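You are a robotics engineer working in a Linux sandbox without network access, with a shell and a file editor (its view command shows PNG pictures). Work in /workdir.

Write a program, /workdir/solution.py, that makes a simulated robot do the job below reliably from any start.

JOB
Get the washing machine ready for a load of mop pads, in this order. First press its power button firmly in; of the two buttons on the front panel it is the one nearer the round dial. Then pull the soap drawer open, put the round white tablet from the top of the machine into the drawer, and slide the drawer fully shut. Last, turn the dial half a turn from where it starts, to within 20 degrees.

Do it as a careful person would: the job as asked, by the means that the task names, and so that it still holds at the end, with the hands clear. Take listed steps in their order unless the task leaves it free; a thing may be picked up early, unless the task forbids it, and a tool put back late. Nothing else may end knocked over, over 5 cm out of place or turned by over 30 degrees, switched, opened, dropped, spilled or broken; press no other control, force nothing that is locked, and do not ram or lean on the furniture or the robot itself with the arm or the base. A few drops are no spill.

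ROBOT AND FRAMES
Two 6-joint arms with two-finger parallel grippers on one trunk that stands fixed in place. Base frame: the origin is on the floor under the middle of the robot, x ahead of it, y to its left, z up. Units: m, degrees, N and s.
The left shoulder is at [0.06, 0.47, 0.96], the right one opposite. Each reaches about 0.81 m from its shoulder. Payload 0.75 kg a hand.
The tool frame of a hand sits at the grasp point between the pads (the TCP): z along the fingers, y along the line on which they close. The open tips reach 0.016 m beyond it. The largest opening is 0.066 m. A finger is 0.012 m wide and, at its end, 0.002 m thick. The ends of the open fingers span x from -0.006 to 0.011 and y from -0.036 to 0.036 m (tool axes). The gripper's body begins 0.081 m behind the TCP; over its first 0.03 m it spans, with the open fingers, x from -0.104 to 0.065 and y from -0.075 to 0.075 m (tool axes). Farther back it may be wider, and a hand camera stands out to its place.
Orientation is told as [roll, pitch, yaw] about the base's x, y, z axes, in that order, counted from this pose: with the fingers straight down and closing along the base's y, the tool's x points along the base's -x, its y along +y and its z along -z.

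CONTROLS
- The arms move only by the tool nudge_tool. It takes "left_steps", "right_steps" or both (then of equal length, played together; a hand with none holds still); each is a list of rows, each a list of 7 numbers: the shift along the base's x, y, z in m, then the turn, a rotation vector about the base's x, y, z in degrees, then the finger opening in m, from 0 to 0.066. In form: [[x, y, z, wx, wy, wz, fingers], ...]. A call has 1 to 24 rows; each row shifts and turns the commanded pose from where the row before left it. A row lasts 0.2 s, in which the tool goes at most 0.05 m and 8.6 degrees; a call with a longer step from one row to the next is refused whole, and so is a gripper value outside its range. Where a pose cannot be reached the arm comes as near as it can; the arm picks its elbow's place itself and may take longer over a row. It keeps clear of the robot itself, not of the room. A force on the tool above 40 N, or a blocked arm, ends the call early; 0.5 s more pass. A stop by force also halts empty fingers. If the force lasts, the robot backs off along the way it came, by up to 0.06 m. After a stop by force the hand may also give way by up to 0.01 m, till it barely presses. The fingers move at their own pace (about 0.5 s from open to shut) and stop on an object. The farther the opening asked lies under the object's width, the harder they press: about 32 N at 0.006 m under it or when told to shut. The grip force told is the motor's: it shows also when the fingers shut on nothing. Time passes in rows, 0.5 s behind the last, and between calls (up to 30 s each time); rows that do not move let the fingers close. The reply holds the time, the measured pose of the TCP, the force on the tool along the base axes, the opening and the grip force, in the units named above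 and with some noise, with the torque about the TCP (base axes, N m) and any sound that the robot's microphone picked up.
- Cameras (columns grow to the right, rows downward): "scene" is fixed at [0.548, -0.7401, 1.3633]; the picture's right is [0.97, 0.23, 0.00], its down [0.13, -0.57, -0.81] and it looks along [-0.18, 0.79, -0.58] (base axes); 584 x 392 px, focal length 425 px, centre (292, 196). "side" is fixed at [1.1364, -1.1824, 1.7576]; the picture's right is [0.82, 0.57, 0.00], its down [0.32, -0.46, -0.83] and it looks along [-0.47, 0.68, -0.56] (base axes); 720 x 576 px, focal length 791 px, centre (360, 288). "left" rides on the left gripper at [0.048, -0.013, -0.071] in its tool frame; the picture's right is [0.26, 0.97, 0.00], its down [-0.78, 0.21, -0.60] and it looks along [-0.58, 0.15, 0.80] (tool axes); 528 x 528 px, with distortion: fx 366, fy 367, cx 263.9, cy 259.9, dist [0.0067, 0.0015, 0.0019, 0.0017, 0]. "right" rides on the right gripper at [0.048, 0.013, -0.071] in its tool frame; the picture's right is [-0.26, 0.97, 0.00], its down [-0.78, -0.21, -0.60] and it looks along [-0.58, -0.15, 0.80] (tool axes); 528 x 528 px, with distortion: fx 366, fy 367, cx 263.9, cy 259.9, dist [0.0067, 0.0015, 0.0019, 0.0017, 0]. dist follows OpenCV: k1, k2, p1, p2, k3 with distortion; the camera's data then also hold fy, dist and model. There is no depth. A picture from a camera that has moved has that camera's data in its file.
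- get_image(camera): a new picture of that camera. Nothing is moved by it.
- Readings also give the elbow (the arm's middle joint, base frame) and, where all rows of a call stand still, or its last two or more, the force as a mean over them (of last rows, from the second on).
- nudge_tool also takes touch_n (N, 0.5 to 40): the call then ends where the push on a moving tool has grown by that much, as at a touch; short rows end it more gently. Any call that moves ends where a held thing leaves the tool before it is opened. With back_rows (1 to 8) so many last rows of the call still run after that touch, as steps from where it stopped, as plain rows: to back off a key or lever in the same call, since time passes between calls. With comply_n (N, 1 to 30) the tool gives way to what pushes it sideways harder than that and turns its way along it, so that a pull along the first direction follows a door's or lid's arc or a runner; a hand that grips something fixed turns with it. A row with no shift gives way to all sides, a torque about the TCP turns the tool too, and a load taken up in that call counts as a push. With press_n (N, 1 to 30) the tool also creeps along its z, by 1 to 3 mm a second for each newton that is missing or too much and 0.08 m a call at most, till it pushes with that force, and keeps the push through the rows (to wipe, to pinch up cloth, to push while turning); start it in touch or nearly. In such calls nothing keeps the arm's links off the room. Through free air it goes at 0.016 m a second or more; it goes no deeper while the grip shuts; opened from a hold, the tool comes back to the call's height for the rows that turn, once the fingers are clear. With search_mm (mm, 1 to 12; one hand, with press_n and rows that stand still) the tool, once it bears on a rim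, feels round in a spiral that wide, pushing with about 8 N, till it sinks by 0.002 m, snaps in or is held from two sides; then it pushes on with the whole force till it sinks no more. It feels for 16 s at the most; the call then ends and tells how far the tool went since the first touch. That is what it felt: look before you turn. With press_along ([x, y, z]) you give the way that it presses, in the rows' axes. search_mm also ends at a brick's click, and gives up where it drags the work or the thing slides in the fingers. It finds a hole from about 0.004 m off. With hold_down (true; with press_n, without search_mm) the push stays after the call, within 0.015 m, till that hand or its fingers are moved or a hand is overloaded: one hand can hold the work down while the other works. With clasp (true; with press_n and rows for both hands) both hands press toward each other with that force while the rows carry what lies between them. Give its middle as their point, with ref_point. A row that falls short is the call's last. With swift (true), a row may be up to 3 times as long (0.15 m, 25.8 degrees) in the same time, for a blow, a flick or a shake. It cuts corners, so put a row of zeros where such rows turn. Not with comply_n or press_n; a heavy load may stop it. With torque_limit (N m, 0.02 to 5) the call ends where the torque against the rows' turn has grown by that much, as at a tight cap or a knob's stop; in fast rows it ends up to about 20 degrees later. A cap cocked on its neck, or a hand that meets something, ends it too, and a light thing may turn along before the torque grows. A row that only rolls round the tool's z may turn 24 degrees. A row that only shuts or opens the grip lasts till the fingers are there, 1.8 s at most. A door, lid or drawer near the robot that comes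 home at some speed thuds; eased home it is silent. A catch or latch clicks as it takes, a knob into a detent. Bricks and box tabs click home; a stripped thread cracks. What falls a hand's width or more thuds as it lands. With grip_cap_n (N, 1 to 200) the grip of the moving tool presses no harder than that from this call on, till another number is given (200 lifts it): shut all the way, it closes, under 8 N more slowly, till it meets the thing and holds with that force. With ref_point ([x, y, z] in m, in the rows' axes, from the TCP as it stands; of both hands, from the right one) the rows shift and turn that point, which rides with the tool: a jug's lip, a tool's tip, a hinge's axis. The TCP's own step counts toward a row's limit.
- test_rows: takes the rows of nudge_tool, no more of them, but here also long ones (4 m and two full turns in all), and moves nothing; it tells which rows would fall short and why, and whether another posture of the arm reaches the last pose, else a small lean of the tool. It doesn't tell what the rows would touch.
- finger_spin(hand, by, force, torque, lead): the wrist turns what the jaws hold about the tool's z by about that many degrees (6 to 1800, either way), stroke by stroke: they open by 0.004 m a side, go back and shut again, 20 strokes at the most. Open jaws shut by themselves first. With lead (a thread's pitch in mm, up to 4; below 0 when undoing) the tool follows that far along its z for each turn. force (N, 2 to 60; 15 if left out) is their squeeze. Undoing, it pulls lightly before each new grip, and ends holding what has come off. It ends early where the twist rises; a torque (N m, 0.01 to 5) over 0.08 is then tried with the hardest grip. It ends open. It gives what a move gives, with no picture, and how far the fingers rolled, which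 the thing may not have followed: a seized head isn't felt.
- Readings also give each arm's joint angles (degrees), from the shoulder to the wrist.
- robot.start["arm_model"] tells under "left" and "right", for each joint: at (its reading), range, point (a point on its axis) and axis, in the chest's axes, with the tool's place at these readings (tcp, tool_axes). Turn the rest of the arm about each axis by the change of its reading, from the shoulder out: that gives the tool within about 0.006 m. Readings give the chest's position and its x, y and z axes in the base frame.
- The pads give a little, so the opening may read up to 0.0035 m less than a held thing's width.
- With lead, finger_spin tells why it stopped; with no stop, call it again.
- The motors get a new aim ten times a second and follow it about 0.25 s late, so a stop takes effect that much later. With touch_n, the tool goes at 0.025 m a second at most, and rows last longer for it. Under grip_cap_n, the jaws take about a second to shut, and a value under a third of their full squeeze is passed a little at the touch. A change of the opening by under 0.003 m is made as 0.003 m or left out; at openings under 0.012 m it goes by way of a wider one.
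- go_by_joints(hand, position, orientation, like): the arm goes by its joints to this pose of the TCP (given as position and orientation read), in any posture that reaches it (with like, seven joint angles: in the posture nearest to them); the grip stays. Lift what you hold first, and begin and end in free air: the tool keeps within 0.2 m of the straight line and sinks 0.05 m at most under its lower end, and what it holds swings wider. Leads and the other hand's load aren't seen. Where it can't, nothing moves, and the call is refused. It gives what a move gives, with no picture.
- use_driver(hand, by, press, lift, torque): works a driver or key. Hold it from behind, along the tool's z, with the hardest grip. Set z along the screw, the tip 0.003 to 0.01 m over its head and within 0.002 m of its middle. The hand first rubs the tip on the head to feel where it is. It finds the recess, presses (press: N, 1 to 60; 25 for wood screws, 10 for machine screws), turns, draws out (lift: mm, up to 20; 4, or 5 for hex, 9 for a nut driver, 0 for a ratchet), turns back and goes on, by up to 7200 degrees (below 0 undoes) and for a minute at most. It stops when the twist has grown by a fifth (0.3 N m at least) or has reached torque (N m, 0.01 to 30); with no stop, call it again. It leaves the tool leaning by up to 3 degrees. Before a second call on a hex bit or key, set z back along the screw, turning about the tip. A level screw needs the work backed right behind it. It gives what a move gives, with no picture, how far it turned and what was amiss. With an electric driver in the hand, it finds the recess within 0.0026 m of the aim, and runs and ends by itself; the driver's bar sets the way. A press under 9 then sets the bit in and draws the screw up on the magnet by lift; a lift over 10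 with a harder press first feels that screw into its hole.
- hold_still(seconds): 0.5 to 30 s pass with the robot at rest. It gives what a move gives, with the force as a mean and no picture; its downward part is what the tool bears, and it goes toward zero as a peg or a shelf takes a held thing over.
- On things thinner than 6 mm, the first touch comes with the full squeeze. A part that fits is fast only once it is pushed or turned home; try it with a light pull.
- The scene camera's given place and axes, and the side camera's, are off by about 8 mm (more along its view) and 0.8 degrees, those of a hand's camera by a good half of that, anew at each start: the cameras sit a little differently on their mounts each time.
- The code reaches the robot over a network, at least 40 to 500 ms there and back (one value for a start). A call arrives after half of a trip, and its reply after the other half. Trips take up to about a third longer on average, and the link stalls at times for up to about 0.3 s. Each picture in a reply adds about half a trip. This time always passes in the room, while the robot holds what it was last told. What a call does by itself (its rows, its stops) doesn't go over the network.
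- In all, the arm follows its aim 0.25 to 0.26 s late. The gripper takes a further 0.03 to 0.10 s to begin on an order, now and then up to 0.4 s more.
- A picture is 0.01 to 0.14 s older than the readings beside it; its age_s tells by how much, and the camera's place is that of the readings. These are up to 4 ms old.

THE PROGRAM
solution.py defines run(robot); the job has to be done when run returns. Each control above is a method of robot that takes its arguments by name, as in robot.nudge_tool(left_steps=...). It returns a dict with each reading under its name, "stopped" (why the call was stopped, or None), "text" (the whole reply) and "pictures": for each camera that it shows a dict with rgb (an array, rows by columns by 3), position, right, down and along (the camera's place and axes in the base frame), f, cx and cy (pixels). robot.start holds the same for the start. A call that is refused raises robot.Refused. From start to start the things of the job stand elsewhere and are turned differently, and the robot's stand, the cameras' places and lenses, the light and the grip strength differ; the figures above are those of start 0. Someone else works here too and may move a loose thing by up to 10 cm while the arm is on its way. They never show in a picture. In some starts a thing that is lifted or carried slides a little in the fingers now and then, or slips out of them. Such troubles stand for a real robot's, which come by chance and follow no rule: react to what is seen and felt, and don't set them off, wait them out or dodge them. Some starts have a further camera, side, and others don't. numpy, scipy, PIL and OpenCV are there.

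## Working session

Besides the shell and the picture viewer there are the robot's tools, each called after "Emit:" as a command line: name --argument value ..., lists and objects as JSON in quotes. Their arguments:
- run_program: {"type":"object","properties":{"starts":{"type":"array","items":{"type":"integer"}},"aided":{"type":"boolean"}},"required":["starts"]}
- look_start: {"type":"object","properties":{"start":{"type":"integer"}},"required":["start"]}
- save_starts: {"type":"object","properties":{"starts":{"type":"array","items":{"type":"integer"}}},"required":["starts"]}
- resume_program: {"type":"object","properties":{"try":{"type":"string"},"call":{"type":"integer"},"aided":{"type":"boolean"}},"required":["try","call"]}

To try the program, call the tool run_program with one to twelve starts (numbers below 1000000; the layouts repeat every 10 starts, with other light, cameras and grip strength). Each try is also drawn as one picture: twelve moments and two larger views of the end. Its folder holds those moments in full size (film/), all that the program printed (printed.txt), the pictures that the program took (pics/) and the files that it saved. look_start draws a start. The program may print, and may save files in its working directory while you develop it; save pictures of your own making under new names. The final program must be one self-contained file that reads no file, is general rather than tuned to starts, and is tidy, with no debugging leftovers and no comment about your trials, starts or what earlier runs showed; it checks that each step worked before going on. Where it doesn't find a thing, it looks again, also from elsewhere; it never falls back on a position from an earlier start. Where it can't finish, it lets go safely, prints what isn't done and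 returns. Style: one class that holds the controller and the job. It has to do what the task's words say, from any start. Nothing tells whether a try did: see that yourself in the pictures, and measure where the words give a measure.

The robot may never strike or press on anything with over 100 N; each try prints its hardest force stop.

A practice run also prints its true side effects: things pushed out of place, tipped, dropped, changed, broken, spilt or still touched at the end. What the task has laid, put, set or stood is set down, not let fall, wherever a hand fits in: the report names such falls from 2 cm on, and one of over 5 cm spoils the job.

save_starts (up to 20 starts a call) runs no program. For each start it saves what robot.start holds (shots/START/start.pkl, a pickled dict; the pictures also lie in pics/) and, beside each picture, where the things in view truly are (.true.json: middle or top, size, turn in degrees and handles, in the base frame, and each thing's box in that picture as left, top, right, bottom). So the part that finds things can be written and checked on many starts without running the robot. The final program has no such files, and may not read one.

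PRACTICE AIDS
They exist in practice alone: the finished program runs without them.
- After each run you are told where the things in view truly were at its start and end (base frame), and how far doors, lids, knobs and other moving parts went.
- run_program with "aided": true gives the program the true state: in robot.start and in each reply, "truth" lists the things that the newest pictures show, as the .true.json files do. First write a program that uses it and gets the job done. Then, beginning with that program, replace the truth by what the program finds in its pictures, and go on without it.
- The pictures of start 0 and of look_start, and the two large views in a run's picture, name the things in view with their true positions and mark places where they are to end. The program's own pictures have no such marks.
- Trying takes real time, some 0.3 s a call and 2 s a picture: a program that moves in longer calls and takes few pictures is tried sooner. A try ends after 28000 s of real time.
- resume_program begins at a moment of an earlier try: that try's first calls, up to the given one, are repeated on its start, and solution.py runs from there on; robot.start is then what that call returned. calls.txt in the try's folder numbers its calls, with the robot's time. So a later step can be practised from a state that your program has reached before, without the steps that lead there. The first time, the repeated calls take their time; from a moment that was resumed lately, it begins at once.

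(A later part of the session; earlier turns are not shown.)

```bash
cd /workdir && ls && cat build.sh && wc -l src/* && cat src/a_head.py
```

```text
body.py
build.sh
cam.py
core.py
crops.py
fake.py
fing.py
fr.py
fr2.py
kin.py
lib.py
mba.py
mont.py
mp.pkl
ov.py
pics
rm.py
rp.py
runs
shots
solution.py
src
start0
t_find.py
t_plan.py
tips0.py
tr.py
trk.py
zoom.py
cd /workdir; cat src/a_head.py src/b_kin.py src/c_see.py src/d_find.py src/e_job.py src/z_end.py > core.py
if [ "$1" = final ]; then cp core.py solution.py; else cat core.py src/debug.py > solution.py; fi
  123 src/a_head.py
  312 src/b_kin.py
  295 src/c_see.py
  200 src/d_find.py
    0 src/debug.py
  404 src/e_job.py
   34 src/tour.py
    3 src/z_end.py
 1371 total
"""Ready a washing machine: power on, tablet into the soap drawer, dial half a turn.

The arms' readings are only roughly true, so each hand finds its own place by fitting the
machine's edges to its camera's pictures just before it touches anything.

Poses are 4x4 matrices. Unless said otherwise they are in the machine's frame: the origin is on
the floor under the dial, x runs to the right along the front panel, y into the machine, z up.
Lengths are in metres and angles in degrees.
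"""
from itertools import product
from math import acos, atan2, cos, hypot, radians, sin
from types import SimpleNamespace as Bag

import cv2
import numpy as np
from scipy.spatial.transform import Rotation

X, Y, Z = np.eye(3)
HANDS = ("right", "left")

# The arms and grippers.
JOINT_LOW = np.array([-175, -104, 2, -175, -105, -175])
JOINT_HIGH = np.array([175, 70, 178, 175, 126, 175])
LINK, ELBOW_OFFSET, HAND_LENGTH = 0.3, 0.0596, 0.1997
PARKED = np.array([0.0, -15, 95, 0, 90, 0])
FINGERS_DOWN = np.diag([-1.0, 1, -1])
OPEN = 0.066
TIP = np.array([0.003, 0, 0.016])
BODY_BALLS = np.array([(0, y, -0.087, 0.018) for y in np.linspace(-0.06, 0.06, 7)]
                      + [(0.05, y, -0.085, 0.018) for y in (-0.015, 0.015)]
                      + [(-0.08, 0, -0.113, 0.033), (-0.04, 0, -0.12, 0.025)]
                      + [(0, 0, z, 0.038) for z in (-0.125, -0.16, -0.2)])
FINGER_HULL = np.array([(8, 0, 16), (-2.2, 0, 16), (8, 2, 16), (16.5, 20, -26), (16.5, 4, -26), (-26, 6, -48),
                        (-26, 28, -48), (28, 6, -48), (28, 28, -48), (-20, 7, -65), (-20, 28, -65),
                        (15, 7, -65), (15, 28, -65)]) / 1000
# How far an arm may be from its readings (six joints, then a shift) and how that drifts in a long move.
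ARM_ERROR = np.array([0.7, 0.7, 0.8, 2.8, 2.6, 2.8, 0.005, 0.005, 0.004])
ARM_DRIFT = np.array([0.3, 0.3, 0.4, 0.7, 0.7, 0.7, 0.0015, 0.0015, 0.0015])

# The machine and the tablet.
HALF_WIDTH, DEPTH, LID = 0.3, 0.552, 0.85
BUTTON = np.array([0.155, -0.005, 0.76])
DIAL = np.array([0, -0.021, 0.776])
DIAL_WIDTH, DIAL_RANGE = 0.0515, 315
HANDLE_Z, HANDLE_HEIGHT = 0.751, 0.022
TUB_X, TUB_FLOOR = -0.225, 0.741
TABLET_RADIUS, TABLET_HEIGHT = 0.02, 0.02

DIRECTIONS = 16
GRID = 0.0015
TABLET_TOP = 0.0195
SHAPE = Bag(front=0.0032, front_face=0.001, front_back=0.018, front_top=0.826, handle_left=-0.24, handle_right=-0.13, handle_y=-0.026, handle_low=0.74,
            drawer_left=-0.293, drawer_right=-0.0797, panel_top=0.8258, panel_low=0.7287, wall0=-0.267, wall1=-0.183, wall2=-0.138, wall3=-0.094,
            wall=0.003, rim=0.805, lid_low=0.8304, body_top=0.7248, panel_left=-0.076, dial_y=-0.0211, dial_r=0.0204)


def spin(vector):
    """Rotation matrix of a rotation vector."""
    return cv2.Rodrigues(np.radians(np.asarray(vector, float)))[0]


def spin_of(matrix):
    """Rotation vector of a rotation matrix."""
    return Rotation.from_matrix(matrix[:3, :3]).as_rotvec(degrees=True)


def pose(rotation=np.eye(3), place=(0, 0, 0)):
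    result = np.eye(4)
    result[:3, :3], result[:3, 3] = rotation, place
    return result


def shifted(start, shift):
    return pose(place=shift) @ start


def backed(start, distance):
    """The pose drawn back along its own z."""
    return start @ pose(place=-distance * Z)


def offset(start, change):
    """The pose turned in place by change[:3] and shifted by change[3:]."""
    return pose(spin(change[:3]) @ start[:3, :3], start[:3, 3] + change[3:])


def difference(start, end):
    """The change for which offset(start, change) is end."""
    return np.r_[spin_of(end[:3, :3] @ start[:3, :3].T), end[:3, 3] - start[:3, 3]]


def line(start, end, step, turn):
    """Poses on the straight way from start (left out) to end."""
    change = difference(start, end)
    count = int(max(np.linalg.norm(change[:3]) / turn, np.linalg.norm(change[3:]) / step)) + 1
    return [offset(start, change * k / count) for k in range(1, count + 1)]


def carried(frame, points):
    return points @ frame[:3, :3].T + frame[:3, 3]


def attitude(yaw, pitch, roll):
    """Tool axes. With all zero the fingers point into the machine, the camera under them."""
    return spin(yaw * Z) @ spin(-pitch * X) @ np.column_stack([-Z, -X, Y]) @ spin(roll * Z)


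class WasherJob:
    """The robot's controller and the job."""

    def __init__(self, robot):
        self.robot = robot
        self.reading = robot.start
        self.random = np.random.default_rng(0)
        self.chest = np.array(robot.start["chest position"])
        self.machine = np.eye(4)
        self.drawer = 0.0
        self.tablet = None
        self.tray = None
        self.arms = {hand: Bag(aim=self.joints(hand), bias=np.zeros(6), opening=OPEN, holds=False,
                               error=np.zeros(9), doubt=np.diag(ARM_ERROR ** 2), mount=None)
                     for hand in HANDS}
```

```bash
cd /workdir && cat src/b_kin.py
```

```text
    # ---- Kinematics ----

    def joints(self, hand):
        return np.delete(np.array(self.reading[hand + "_joint angles"], float), 2)

    def width(self, hand):
        return self.reading[hand + "_gripper_width"]

    def shoulder(self, hand):
        return self.chest + [0.06, -0.47 if hand == "right" else 0.47, 0]

    def read_pose(self, hand):
        """The tool's pose in the base frame, as the motors tell it."""
        turn = Rotation.from_euler("xyz", self.reading[hand + "_orientation"], degrees=True)
        return pose(turn.as_matrix() @ FINGERS_DOWN, self.reading[hand + "_position"])

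    def links(self, hand, q):
        """Elbow, wrist and tool pose in the base frame."""
        side = 1 if hand == "right" else -1
        base = spin(side * q[0] * Z)
        upper, lower = base @ spin(q[1] * Y), base @ spin((q[1] + q[2]) * Y)
        elbow = self.shoulder(hand) + upper @ [ELBOW_OFFSET, 0, LINK]
        wrist = elbow + LINK * lower[:, 2]
        tool = lower @ spin(side * q[3] * Z) @ spin(q[4] * Y) @ spin(side * q[5] * Z)
        return elbow, wrist, pose(tool, wrist + HAND_LENGTH * tool[:, 2])

    def forward(self, hand, q):
        return self.links(hand, q)[2]

    def solve(self, hand, goal, bend):
        """Readings that put the tool at goal, the wrist bent to the given side; None if too far."""
        side, error = 1 if hand == "right" else -1, self.arms[hand].error
        tool = self.machine @ goal
        x, y, z = tool[:3, 3] - HAND_LENGTH * tool[:3, 2] - self.shoulder(hand) - error[6:]
        upper, kink = hypot(LINK, ELBOW_OFFSET), atan2(ELBOW_OFFSET, LINK)
        stretch = (x * x + y * y + z * z - upper ** 2 - LINK ** 2) / (2 * upper * LINK)
        if abs(stretch) >= 1:
            return None
        fold = acos(stretch)
        lean = atan2(hypot(x, y), z) - atan2(LINK * sin(fold), upper + LINK * stretch) - kink
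        heading, lean, fold = np.degrees([atan2(y, x), lean, fold + kink])
        rest = (spin(heading * Z) @ spin((lean + fold) * Y)).T @ tool[:3, :3]
        wrist = np.degrees([side * atan2(bend * rest[1, 2], bend * rest[0, 2]),
                            bend * acos(np.clip(rest[2, 2], -1, 1)),
                            side * atan2(bend * rest[2, 1], -bend * rest[2, 0])])
        return np.r_[side * heading, lean, fold, wrist] - error[:6]

    def true_pose(self, hand, read=None, error=None):
        """Where the tool is believed to be: its read pose with the arm's error put right."""
        q = self.joints(hand)
        read = self.read_pose(hand) if read is None else read
        error = self.arms[hand].error if error is None else error
        change = self.forward(hand, q + error[:6]) @ np.linalg.inv(self.forward(hand, q))
        return np.linalg.inv(self.machine) @ shifted(change @ read, error[6:])

    # ---- Planning ----

    def obstacles(self):
        """Boxes round the machine's parts and the things on it, as (middles, half sizes)."""
        out = self.drawer
        boxes = [(-HALF_WIDTH, 0, 0, HALF_WIDTH, DEPTH, LID),
                 (-0.24, -0.07, 0.2, 0.24, 0, 0.677),                   # door
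                 (-0.027, -0.024, 0.749, 0.027, 0, 0.803),              # dial
                 (-0.298, -out, 0.728, -0.079, 0.02 - out, 0.826),      # drawer's front
                 (-0.24, -0.027 - out, 0.74, -0.13, -out, 0.762),       # its handle
                 (-0.27, -out, 0.735, -0.09, 0.02, 0.806),              # its tub
                 (-2, DEPTH + 0.05, 0, 2, 2, 2.5)]                      # wall
        if self.tray is not None:
            boxes.append((*self.tray[0], LID, *self.tray[1], LID + 0.026))
        if self.tablet is not None:
            boxes.append((*(self.tablet[:2] - 0.02), LID, *(self.tablet[:2] + 0.02), LID + 0.02))
        boxes = np.array(boxes)
        return (boxes[:, :3] + boxes[:, 3:]) / 2, (boxes[:, 3:] - boxes[:, :3]) / 2

    def balls(self, hand, q, fingers=True):
        """Middles (base frame) and radii of balls that cover the forearm and the hand."""
        arm = self.arms[hand]
        elbow, wrist, tool = self.links(hand, q + arm.error[:6])
        balls = [BODY_BALLS]
        if fingers:
            balls += [[(0.003, side * (arm.opening / 2 + y), z, radius)] for side in (-1, 1)
                      for y, z, radius in ((0, 0.01, 0.007), (0.008, -0.015, 0.012), (0.015, -0.05, 0.022))]
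        if fingers and arm.holds:
            balls.append([(0.003, 0, 0.005, TABLET_RADIUS)])
        balls = np.vstack(balls)
        places = np.vstack([carried(tool, balls[:, :3]), np.linspace(wrist, elbow, 8)])
        return places + arm.error[6:], np.r_[balls[:, 3], np.full(8, 0.038)]

    def surroundings(self, hand, other_parked=False):
        """What an arm has to keep clear of."""
        other = self.other(hand)
        places, radii = self.balls(other, PARKED if other_parked else self.joints(other))
        posts = np.array([self.shoulder(hand), self.shoulder(other)]
                         + [self.chest + [-0.1, 0, z] for z in np.arange(-0.1, 0.8, 0.07)])
        return Bag(boxes=self.obstacles(), frame=np.linalg.inv(self.machine),
                   places=np.vstack([places, posts]), radii=np.r_[radii + 0.02, np.full(len(posts), 0.07)])

    def clearance(self, hand, q, world, fingers=True):
        places, radii = self.balls(hand, q, fingers)

        def to_boxes(points, middles, halves):
            outside = np.abs(points[:, None] - middles) - halves
            return (np.linalg.norm(np.maximum(outside, 0), axis=2) + np.minimum(outside.max(2), 0)).min(1)

        beam = to_boxes(places, self.chest + [[0, 0, -0.16]], np.array([[0.172, 0.61, 0.035]]))
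        robot = (np.linalg.norm(places[:, None] - world.places, axis=2) - world.radii).min(1)
        things = to_boxes(carried(world.frame, places), *world.boxes)
        return (np.minimum(np.minimum(beam, robot), things) - radii).min()

    @staticmethod
    def other(hand):
        return "left" if hand == "right" else "right"

    def ease(self, hand, path, bend):
        """How well the joints suit a path of poses, from 0 (at a limit) to 1, and their angles."""
        angles = []
        for goal in path:
            angles.append(self.solve(hand, goal, bend))
            if angles[-1] is None:
                return -1, None
        q = np.array(angles)
        if np.abs(np.diff(q, axis=0)).max(initial=0) > 100:
            return -1, None
        room = np.minimum(q - JOINT_LOW, JOINT_HIGH - q).min(0) / [20, 5, 10, 14, 12, 14]
        return min(1, room.min(), (q[:, 2].min() - 20) / 22, (np.abs(q[:, 4]).min() - 6) / 14), q

    def best_of(self, options, bends=(1, -1), fingers=False):
        """The best of the options (hand, path, cost) by reach, clearance and cost; None if none will do."""
        worlds = {hand: self.surroundings(hand, other_parked=True) for hand in HANDS}
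        best = None
        for option, bend in product(sorted(options, key=lambda option: option.cost), bends):
            needed = max(0.15, best.worth + option.cost if best else 0)
            if needed >= 1:
                break
            ease, q = self.ease(option.hand, option.path, bend)
            if ease > needed:
                room = min(self.clearance(option.hand, at, worlds[option.hand], fingers) for at in q)
                ease = min(ease, room / (0.04 if fingers else 0.016))
            if ease > needed:
                best = Bag(**vars(option), bend=bend, q=q, ease=ease, worth=ease - option.cost)
        return best

    def choose(self, options, what, **limits):
        plan = self.best_of(options, **limits)
        if plan is None:
            raise RuntimeError(f"no arm can reach {what}")
        return plan

    def route(self, hand, goal, direct=True):
        """Joint angles to pass through on a free way to goal, which is the last of them."""
        start, world = self.joints(hand), self.surroundings(hand)
        ends = [(end, self.clearance(hand, end, world)) for end in (start, goal)]

        def free(a, b):
            for q in np.linspace(a, b, int(np.abs((b - a) * [3, 3, 2, 1, 1, 0.6]).max() / 6) + 2):
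                needed = min(room - 0.004 + 0.0006 * np.abs(q - end).max() for end, room in ends)
                if self.clearance(hand, q, world) < min(0.05, needed):
                    return False
            return True

        if direct and free(start, goal):
            return [goal]
        for spread in np.linspace(0.2, 1.5, 150):
            lift = np.array([0, -30, 0, 0, 0, 0]) + self.random.normal(size=(2, 6)) * [20, 12, 20, 25, 25, 20]
            shares = np.sort(self.random.random(2))[:, None]
            vias = np.clip(start + shares * (goal - start) + spread * lift, JOINT_LOW + 6, JOINT_HIGH - 6)
            vias[:, 2] = np.maximum(vias[:, 2], 35)
            for way in ([start, vias[0], goal], [start, *vias, goal]):
                if all(free(a, b) for a, b in zip(way, way[1:])):
                    return way[1:]
        raise RuntimeError(f"no free way for the {hand} arm")

    # ---- Motion ----

    def take(self, reply):
        """Keep a reply's readings. The more an arm has moved, the less its error is known."""
        before = {hand: self.joints(hand) for hand in HANDS}
        self.reading = reply
        for hand, arm in self.arms.items():
            travel = min(np.abs(self.joints(hand) - before[hand]).max() / 90, 1)
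            arm.doubt = arm.doubt + np.diag(travel * ARM_DRIFT ** 2)

    def go_by_joints(self, hand, goal):
        """Go straight to these joint angles, in short legs. False if stopped on the way."""
        arm, start = self.arms[hand], self.joints(hand)
        legs = np.linspace(start, goal, int(np.abs((goal - start) / [40, 40, 40, 70, 70, 90]).max()) + 2)
        for q in [q for q in legs[1:-1] if abs(q[4]) > 5] + [goal]:
            tool = self.forward(hand, q)
            angles = Rotation.from_matrix(tool[:3, :3] @ FINGERS_DOWN).as_euler("xyz", degrees=True)
            self.take(self.robot.go_by_joints(hand=hand, position=tool[:3, 3].tolist(),
                                              orientation=angles.tolist(), like=np.insert(q, 2, 0).tolist()))
            arm.aim, arm.bias = q, np.zeros(6)
            if self.reading["stopped"]:
                arm.aim = self.joints(hand)
                return False
        return True

    def travel(self, hand, goal):
        """Go through free air to these joint angles, by another way if the first does not work."""
        for attempt in range(4):
            try:
                if all(self.go_by_joints(hand, via) for via in self.route(hand, goal, attempt == 0)):
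                    return
            except self.robot.Refused:
                continue
            if self.has_lost_tablet(hand):
                return
        raise RuntimeError(f"the {hand} arm cannot get through")

    def has_lost_tablet(self, hand):
        return self.arms[hand].holds and self.width(hand) < 0.015

    def park(self, hand):
        if np.abs(self.joints(hand) - PARKED).max() > 5:
            self.travel(hand, PARKED)

    def go_to(self, plan):
        """Take the plan's hand to the start of its path, with the other one out of the way."""
        self.park(self.other(plan.hand))
        if not self.arms[plan.hand].holds and self.width(plan.hand) < OPEN - 0.003:
            self.grip(plan.hand, OPEN)
        self.travel(plan.hand, plan.q[0])

    def close_in(self, plan):
        """Go to the path's first pose and then its second, looking at both."""
        self.go_to(plan)
        self.look(plan.hand)
        for _ in range(3):
            self.settle(plan.hand, plan.path[1])
            view = self.look(plan.hand)
            if np.linalg.norm(difference(self.true_pose(plan.hand), plan.path[1])[3:]) < 0.005:
                break
        return view

    def lag(self, hand, q):
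        """How far each joint rests beyond its aim after a rising and after a falling move."""
        elbow = LINK * sin(radians(q[1])) + ELBOW_OFFSET * cos(radians(q[1]))
        wrist = elbow + LINK * sin(radians(q[1] + q[2]))
        rising = np.array([-0.16, 1.3 * elbow, 0, -0.14, -0.1, -0.08])
        falling = np.array([0.15, 0.8 + 1.9 * elbow + 2.9 * wrist, 0.78, 0, 0.34, 0.1])
        return rising + self.arms[hand].bias, falling + self.arms[hand].bias

    def send(self, hand, aims, **options):
        """Run rows through these aims (joint angles). False if the call was cut short."""
        arm, rows = self.arms[hand], []
        last = self.forward(hand, arm.aim)
        for aim in aims:
            for tool in line(last, self.forward(hand, aim), 0.04, 8):
                change, last = difference(last, tool), tool
                rows.append([*change[3:].tolist(), *change[:3].tolist(), arm.opening])
        arm.aim = aims[-1]
        for first in range(0, len(rows), 24):
            self.take(self.robot.nudge_tool(**{hand + "_steps": rows[first:first + 24]}, **options))
            if self.reading["stopped"] or "out of reach" in self.reading["text"]:
                arm.aim = self.joints(hand)
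                return False
        return True

    def glide(self, hand, *goals, step=0.015, free=True):
        """Move in straight lines through the goals, aiming past each joint's friction."""
        arm, q, here = self.arms[hand], self.joints(hand), self.true_pose(hand)
        bend, aim, aims = np.sign(q[4]), arm.aim, []
        driven = np.zeros(6, bool)
        for goal in goals:
            for tool in line(here, goal, step, 5):
                wanted = self.solve(hand, tool, bend)
                if wanted is None or np.abs(wanted - q).max() > 45:
                    return False
                rising, falling = self.lag(hand, wanted)
                moves = np.abs(wanted - q) > 0.1
                lag = np.where(wanted > q, rising, falling)
                if not aims:
                    aims.append(np.where(moves, q - lag, aim))
                aim = np.where(moves, wanted - lag, np.clip(aim, q - falling, q - rising))
                q, driven = np.where(moves, wanted, q), driven | moves
                aims.append(aim)
            here = goal
        done = self.send(hand, aims)
        if done and free:
            arm.bias = np.clip(arm.bias + 0.5 * driven * (self.joints(hand) - q), -1.5, 1.5)
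        return done

    def settle(self, hand, goal, within=0.002):
        """Glide to a pose and correct what is left over."""
        for _ in range(4):
            if not self.glide(hand, goal):
                return False
            if np.linalg.norm(difference(self.true_pose(hand), goal)[3:]) < within:
                break
        return True

    def grip(self, hand, opening):
        """Set the fingers; returns the width they come to."""
        self.arms[hand].opening = opening
        self.send(hand, [self.arms[hand].aim] * 2)
        return self.width(hand)

    def push_on(self, hand, direction):
        """The force with which the tool pushes in a direction, friction included."""
        return -np.dot(self.reading[hand + "_contact_force"], self.machine[:3, :3] @ direction)

    def press(self, hand, touch, firmly, beyond):
        """Creep in along y from just short of the touch pose, till the push has grown by firmly."""
        self.settle(hand, shifted(touch, -0.012 * Y))
        self.glide(hand, shifted(touch, -0.008 * Y), step=0.002)
        idle = self.push_on(hand, Y)
        for depth in np.arange(-0.006, beyond, 0.0015):
            moved = self.glide(hand, shifted(touch, depth * Y), free=False)
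            if not moved or self.push_on(hand, Y) - idle > firmly:
                return True
        return False
```

```bash
cd /workdir && cat src/c_see.py
```

```text
    # ---- Fitting edges to pictures ----

    @staticmethod
    def edge(start, end, dark, face, flank=(0, 0, 0), slack=0.001, spacing=0.004):
        """Points along a straight edge that is darker toward dark.

        It shows when face is turned to the camera or, given a flank, when just one of them is.
        """
        start, end = np.array(start, float), np.array(end, float)
        count = int(np.linalg.norm(end - start) / spacing) + 1
        places = start + np.outer((np.arange(count) + 0.5) / count, end - start)
        return np.c_[places, np.tile(np.r_[(end - start) / count, dark, face, flank, slack], (count, 1))]

    @staticmethod
    def ring(middle, face, radius, dark_outside, slack, count, lean=0.0, outline=False):
        """Points along a round edge; with outline, only where it is a cylinder's silhouette."""
        first = np.cross(face, [0.6, 0.48, 0.64])
        out = np.array([spin(face * 360 * k / count) @ first for k in range(count)]) / np.linalg.norm(first)
        return np.c_[middle + radius * out, np.cross(face, out) * 2 * np.pi * radius / count,
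                     out if dark_outside else -out, (1 - lean) * face + lean * out,
                     out * outline, np.full(count, slack)]

    @staticmethod
    def model(parts, solids=()):
        """Edges joined into one model; solids are boxes (low and high corner) that may hide them."""
        table = np.vstack(parts)
        return Bag(places=table[:, :3], along=table[:, 3:6], dark=table[:, 6:9], face=table[:, 9:12],
                   flank=table[:, 12:15], slack=table[:, 15], solids=np.reshape(solids, (-1, 2, 3)),
                   part=np.repeat(np.arange(len(parts)), [len(part) for part in parts]))

    def finger_model(self, width):
        parts = []
        for side in (-1, 1):
            near, far = (np.array([x, side * width / 2, TIP[2]]) for x in (0.0078, -0.0021))
            outer, inner = np.array([0.199, side * 0.442, -1]), np.array([-0.352, side * 0.096, -1])
            corner = near + [0, side * 0.0015, 0]
            for start, end, dark in ((near - 0.001 * X, far + 0.001 * X, -Z),
                                     (corner + 0.002 * outer, corner + 0.025 * outer, -X),
                                     (far + 0.002 * inner, far + 0.045 * inner, side * Y)):
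                parts.append(self.edge(start, end, dark, -Z, slack=0.0003, spacing=0.001))
        return self.model(parts)

    def drawer_edges(self, out, across=False, s=SHAPE):
        """The drawer's edges when it is that far out; with across, only those that tell how far."""
        edge, front, back = self.edge, s.front - out, s.front_back - out
        parts = [edge((s.handle_left, s.handle_y - out, s.handle_low), (s.handle_right, s.handle_y - out, s.handle_low), -Z, -Y)]
        if out < 0.015:
            parts += [edge((s.drawer_left, front, z), (s.drawer_right, front, z), dark, -Y, slack=0.0012)
                      for z, dark in ((s.panel_top, Z), (s.panel_low, -Z))]
            return parts + [edge((s.drawer_right, front, 0.733), (s.drawer_right, front, 0.821), X, -Y)]
        parts += [edge((s.drawer_left, y, s.front_top), (s.drawer_right, y, s.front_top), dark, Z)
                  for y, dark in ((s.front_face - out, -Y), (back, Y))]
        for x, side in product(() if across else (s.wall0, s.wall1, s.wall2, s.wall3), (-1, 1)):
            x += side * s.wall / 2
            parts.append(edge((x, 0.03 - out, s.rim), (x, min(-0.001, 0.17 - out), s.rim), side * X, Z))
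        return parts

    @staticmethod
    def solids(out):
        """Boxes just inside the body, door, dial and the drawer's front, tub and handle."""
        return [(-0.297, 0.009, 0, 0.297, 0.549, 0.847), (-0.19, -0.045, 0.32, 0.19, 0, 0.57),
                (-0.12, -0.045, 0.25, 0.12, 0, 0.635), (-0.02, -0.018, 0.756, 0.02, 0, 0.796),
                (-0.294, 0.006 - out, 0.732, -0.083, 0.015 - out, 0.823), (-0.265, 0.006 - out, 0.74, -0.096, 0.02, 0.8),
                (-0.237, -0.023 - out, 0.745, -0.133, 0.006 - out, 0.759)]

    def machine_model(self, out=None, s=SHAPE):
        edge, half = self.edge, HALF_WIDTH
        out = self.drawer if out is None else out
        display = [(x, -0.0005, z) for x, z in ((0.1301, 0.7809), (0.2782, 0.7809), (0.2782, 0.8104), (0.1301, 0.8104))]
        lid = [(x, y, LID) for x, y in ((-0.2988, 0.0068), (0.2988, 0.0068), (0.2988, DEPTH), (-0.2988, DEPTH))]
        parts = []
        for k, outward in enumerate((-Y, X, Y, -X)):
            parts.append(edge(display[k - 4], display[k - 3], (Z, -X, -Z, X)[k], -Y, slack=0.0004, spacing=0.002))
            parts.append(edge(lid[k - 4], lid[k - 3], outward + Z, outward, Z, slack=0.0015))
        for side in (-1, 1):
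            x, flank = side * half, side * X
            parts += [edge((x, 0.0015, 0.03), (x, 0.0015, 0.72), flank - Y, -Y, flank, 0.0015, 0.006),
                      edge((x, DEPTH, 0.03), (x, DEPTH, 0.82), flank + Y, Y, flank, 0.003, 0.016),
                      edge((x, 0, 0.022), (x, DEPTH, 0.022), -Z, flank, slack=0.004, spacing=0.016)]
        parts.append(edge((-half, 0, 0.022), (half, 0, 0.022), -Z, -Y, slack=0.004, spacing=0.016))
        left = -0.29 if out < 0.015 else -0.07
        for start, y, z, dark in ((-0.07, s.front, s.panel_top, Z), (-0.07, s.front, s.panel_low, -Z),
                                  (left, 0.0068, s.lid_low, -Z), (left, 0.0015, s.body_top, Z)):
            parts.append(edge((start, y, z), (0.29, y, z), dark, -Y, slack=0.0012))
        parts += [edge((s.panel_left, s.front, 0.733), (s.panel_left, s.front, 0.821), -X, -Y),
                  self.ring((0, 0.0026, 0.4432), -Y, 0.23, False, 0.001, 240, lean=0.7),
                  self.ring((0, s.dial_y, DIAL[2]), -Y, s.dial_r, False, 0.0005, 50)]
        return self.model(parts + self.drawer_edges(out, s=s), self.solids(out))

    @staticmethod
    def pixels(view, points):
        """Where points given in the camera's own frame lie in its picture."""
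        return points[..., :2] / np.maximum(points[..., 2:], 1e-3) * view.focus + view.centre

    @staticmethod
    def find_edges(view, shade):
        """Give the view its gradients and, for each direction, the distance to such an edge."""
        view.slope = np.dstack([cv2.Sobel(shade, cv2.CV_32F, 1, 0), cv2.Sobel(shade, cv2.CV_32F, 0, 1)]) / 8
        smooth = cv2.GaussianBlur(view.slope, (0, 0), 0.9) * (40 / view.faint)
        edges = cv2.Canny(*cv2.split(smooth.astype(np.int16)), 43, 72, L2gradient=True) > 0
        heading = np.arctan2(-smooth[..., 1], -smooth[..., 0]) * DIRECTIONS / (2 * np.pi)
        view.distance = np.zeros((DIRECTIONS, *edges.shape), np.uint8)
        for k in range(DIRECTIONS):
            alike = np.abs((heading - k + DIRECTIONS / 2) % DIRECTIONS - DIRECTIONS / 2) < 0.9
            _, labels, stats, _ = cv2.connectedComponentsWithStats((edges & alike & view.free).astype(np.uint8))
            stray = stats[:, cv2.CC_STAT_AREA] < 7
            stray[0] = True
            view.distance[k] = np.minimum(cv2.distanceTransform(stray[labels].astype(np.uint8), cv2.DIST_L2, 3), 255)

    def sight(self, view, model, camera, margin=0):
        """The model's points in sight: their numbers, pixels, normals, lengths and weights."""
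        rays = camera[:3, 3] - model.places
        local = -rays @ camera[:3, :3]
        at, size = self.pixels(view, local), np.array(view.free.shape[::-1])
        facing = (model.face * rays).sum(1) / np.linalg.norm(rays, axis=1)
        seen = np.where(model.flank.any(1), (facing > 0) != ((model.flank * rays).sum(1) > 0), facing > 0.15)
        seen &= (local[:, 2] > 0.02) & ((at > 3 - margin) & (at < size - 4 + margin)).all(1)
        which = np.flatnonzero(seen)
        if not margin:
            which = which[view.free[at[which, 1].astype(int), at[which, 0].astype(int)]]
        for solid in model.solids:
            cuts = (solid[:, None] - model.places[which]) / (rays[which] + 1e-9)
            which = which[np.maximum(cuts.min(0).max(1), 0) > np.minimum(cuts.max(0).min(1), 1)]
        local, at = local[which], at[which]
        along = self.pixels(view, local + model.along[which] @ camera[:3, :3]) - at
        length = np.linalg.norm(along, axis=1) + 1e-9
        normal = along[:, ::-1] * [-1, 1] / length[:, None]
        darkward = self.pixels(view, local + 1e-4 * model.dark[which] @ camera[:3, :3]) - at
        normal *= np.sign((darkward * normal).sum(1))[:, None]
        part = model.part[which]
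        weight = length / np.sqrt(25 * np.maximum(25, np.bincount(part, length, 1)[part]))
        return Bag(which=which, at=at, local=local, normal=normal, length=length, weight=weight)

    def probes(self, view, model, camera, margin, count=220):
        """An even sample of the points in sight, with the direction of each one's edge."""
        seen = self.sight(view, model, camera, margin)
        if len(seen.which) < 10:
            return None
        total = np.cumsum(seen.weight * np.minimum(1, 0.0015 / model.slack[seen.which]) ** 0.5)
        picks = np.searchsorted(total, np.linspace(0, total[-1], count + 2)[1:-1])
        heading = np.arctan2(seen.normal[picks, 1], seen.normal[picks, 0]) * DIRECTIONS / (2 * np.pi)
        return Bag(places=model.places[seen.which[picks]], total=total[-1],
                   direction=np.round(heading).astype(int) % DIRECTIONS)

    def agreement(self, view, probes, turns, places, tolerance):
        """How near the probes lie to edges, from 0 to 1, for each of many camera poses."""
        at = np.round(self.pixels(view, (probes.places - places[:, None]) @ turns)).astype(int)
        inside = np.clip(at, 0, np.array(view.free.shape[::-1]) - 1)
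        columns, rows = inside[..., 0], inside[..., 1]
        nearness = 1 / (1 + (view.distance[probes.direction, rows, columns] * (2 / tolerance)) ** 2)
        return np.where((inside == at).all(-1) & view.free[rows, columns], nearness, 0.3).mean(1)

    def search(self, view, model, doubt):
        """Likely offsets of the camera from its believed pose, by an evolving random search."""
        probes = self.probes(view, model, view.pose, 40)
        if probes is None:
            return []
        spread, firmness = np.linalg.cholesky(doubt).T, np.linalg.inv(doubt)
        tries, found = self.random.normal(size=(4000, 6)) @ spread * 1.1, []
        for stage, tolerance in enumerate((24, 16, 11, 8, 5, 3.5, 3.5)):
            turns = Rotation.from_rotvec(tries[:, :3], degrees=True).as_matrix() @ view.pose[:3, :3]
            worth = self.agreement(view, probes, turns, view.pose[:3, 3] + tries[:, 3:], tolerance)
            best = tries[np.argsort(0.004 * (tries @ firmness * tries).sum(1) - worth)[:60]]
            found.append(best[0])
            a, b, c = best[self.random.integers(0, 60, (3, 1200))]
            tries = np.vstack([best, a + 0.35 * (b - c) * self.random.normal(size=(1200, 1))
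                               + self.random.normal(size=(1200, 6)) @ spread * 0.25 * 0.7 ** stage])
        return found[2::2]

    @staticmethod
    def nearest_edge(view, seen, reach):
        """For each point, how far along its normal the picture's edge lies, and if there is one."""
        steps = np.arange(-reach - 1, reach + 2.0)
        tangent = seen.normal[:, ::-1] * [-1, 1]
        slope = 0
        for aside in (-2, 0, 2):
            at = (seen.at + aside * tangent)[:, None] + steps[:, None] * seen.normal[:, None]
            slope = slope + cv2.remap(view.slope, at.astype(np.float32), None, cv2.INTER_LINEAR) / 3
        fall, askew = -(slope * seen.normal[:, None]).sum(2), np.abs((slope * tangent[:, None]).sum(2))
        before, here, after = fall[:, :-2], fall[:, 1:-1], fall[:, 2:]
        peak = (here >= before) & (here > after) & (here > view.faint) & (askew[:, 1:-1] < 0.45 * here)
        worth = peak * np.sqrt(np.abs(here)) * np.exp(-(steps[1:-1] / reach) ** 2)
        best = np.arange(len(worth)), worth.argmax(1)
        bend = np.minimum(before[best] - 2 * here[best] + after[best], -1e-9)
        return steps[1:-1][best[1]] + np.clip((before[best] - after[best]) / bend / 2, -0.5, 0.5), worth[best] > 0

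    def refine(self, view, model, doubt, change):
        """Robust least squares for the camera's offset, starting from change."""
        firmness = np.linalg.inv(doubt)
        for reach in (7, 5, 4, 3, 3):
            camera = offset(view.pose, change)
            seen = self.sight(view, model, camera)
            if len(seen.which) < 8:
                return None
            miss, found = self.nearest_edge(view, seen, reach)
            depth, across = seen.local[:, 2:], seen.normal * view.focus
            pull = np.c_[across, -(across * seen.local[:, :2]).sum(1, keepdims=True) / depth] / depth @ camera[:3, :3].T
            effect = np.c_[np.radians(np.cross(pull, model.places[seen.which] - camera[:3, 3])), -pull]
            scatter = np.hypot(model.slack[seen.which] * view.focus[0] / depth[:, 0], 0.5)
            step = np.zeros(6)
            for _ in range(4):
                stray = (miss - effect @ step) / np.maximum(1.2 * scatter, 0.3 * reach)
                weight = found * seen.weight / scatter ** 2 / (1 + stray ** 2)
                left = np.linalg.inv(effect.T * weight @ effect + firmness)
                step = left @ (effect.T * weight @ miss - firmness @ change)
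            change, miss = change + step, miss - effect @ step
        good = found & (np.abs(miss) < np.maximum(2 * scatter, 1.5))
        share = seen.weight @ good / seen.weight.sum()
        return Bag(change=change, doubt=left, share=share, length=seen.length @ good, seen=seen, good=good, weight=weight, miss=miss, effect=effect,
                   worth=share - 0.004 * change @ firmness @ change)

    def fit(self, view, model, doubt):
        """The camera's offset that brings the model's edges onto the picture's, or None."""
        fits = [self.refine(view, model, doubt, start) for start in [np.zeros(6)] + self.search(view, model, doubt)]
        return max(filter(None, fits), key=lambda fit: fit.worth, default=None)

    # ---- Looking ----

    @staticmethod
    def develop(picture):
        """A picture without its distortion, with the camera's given pose in the base frame."""
        focus, centre = (picture["f"], picture.get("fy", picture["f"])), (picture["cx"], picture["cy"])
        lens = np.array([[focus[0], 0, centre[0]], [0, focus[1], centre[1]], [0, 0, 1]])
        rgb = np.ascontiguousarray(picture["rgb"], np.uint8)
        if "dist" in picture:
            maps = cv2.initUndistortRectifyMap(lens, np.array(picture["dist"], float), None, lens,
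                                               rgb.shape[1::-1], cv2.CV_32F)
            rgb = cv2.remap(rgb, *maps, cv2.INTER_LINEAR, borderMode=cv2.BORDER_REPLICATE)
        axes = Rotation.from_matrix(np.column_stack([picture[axis] for axis in ("right", "down", "along")]))
        logs = np.log(cv2.GaussianBlur(rgb.astype(np.float32), (0, 0), 1) + 25)
        return Bag(rgb=rgb, focus=np.array(focus), centre=np.array(centre), free=np.ones(rgb.shape[:2], bool),
                   given=pose(axes.as_matrix(), picture["position"]), faint=0.01,
                   light=logs.mean(2), white=1.8 * logs[..., 2] - 0.8 * logs[..., 0])

    def find_mount(self, hand, picture):
        """Find how the camera really sits on the hand, from the outline of the open fingers."""
        view = self.develop(picture)
        view.pose = np.linalg.inv(self.read_pose(hand)) @ view.given
        self.find_edges(view, view.light)
        fit = self.fit(view, self.finger_model(self.width(hand)), np.diag(np.repeat([0.3, 0.0035], 3) ** 2))
        self.arms[hand].given_mount = view.pose
        self.arms[hand].mount = offset(view.pose, fit.change) if fit else view.pose
        return fit is not None and fit.share > 0.7

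    def hide_hand(self, view, hand):
        """Mark the fingers, and what they hold, as no part of the scene."""
        arm, mask = self.arms[hand], np.zeros(view.free.shape, np.uint8)
        hulls = [(hull + [0, self.width(hand) / 2, 0]) * [1, side, 1]
                 for hull in (FINGER_HULL[:7], FINGER_HULL[3:]) for side in (-1, 1)]
        if arm.holds:
            hulls.append(self.ring((0.003, 0, 0.007), arm.mount[:3, 2], 0.026, True, 0, 16)[:, :3])
        for hull in hulls:
            at = self.pixels(view, carried(np.linalg.inv(arm.mount), hull))
            cv2.fillConvexPoly(mask, cv2.convexHull(np.clip(at, -2e4, 2e4).astype(np.int32)), 1)
        view.free = cv2.dilate(mask, np.ones((11, 11), np.uint8)) == 0

    def view(self, camera, picture=None):
        """A picture made ready for fitting, with the camera's believed pose."""
        view = self.develop(picture or self.robot.get_image(camera=camera)["pictures"][camera])
        view.camera = camera
        if camera in HANDS:
            self.hide_hand(view, camera)
        self.find_edges(view, view.white)
        view.pose = self.camera_pose(view)
        return view

    def camera_pose(self, view, error=None):
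        if view.camera not in HANDS:
            return np.linalg.inv(self.machine) @ view.given
        arm = self.arms[view.camera]
        return self.true_pose(view.camera, view.given @ np.linalg.inv(arm.given_mount), error) @ arm.mount

    def camera_doubt(self, view):
        """Covariance of a camera's pose and, for a hand's, how the arm's errors shift it."""
        if view.camera not in HANDS:
            return np.diag(np.repeat([0.6, 0.007], 3) ** 2), None
        arm = self.arms[view.camera]
        effect = np.column_stack([difference(view.pose, self.camera_pose(view, arm.error + step)) / 1e-4
                                  for step in 1e-4 * np.eye(9)])
        return effect @ arm.doubt @ effect.T + np.diag(np.repeat([0.15, 0.0005], 3) ** 2), effect

    def register(self, view):
        """Fit the machine to a view, put its pose right and learn the arm's error from it."""
        doubt, effect = self.camera_doubt(view)
        fit = view.fit = self.fit(view, self.machine_model(), doubt)
        if fit is None or fit.share < 0.45 or fit.length < 200:
            return False
        view.pose = offset(view.pose, fit.change)
        if effect is not None:
            arm = self.arms[view.camera]
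            gain = arm.doubt @ effect.T @ np.linalg.inv(doubt)
            arm.error = arm.error + gain @ fit.change
            arm.doubt = arm.doubt - gain @ (doubt - fit.doubt) @ gain.T
        return True
```

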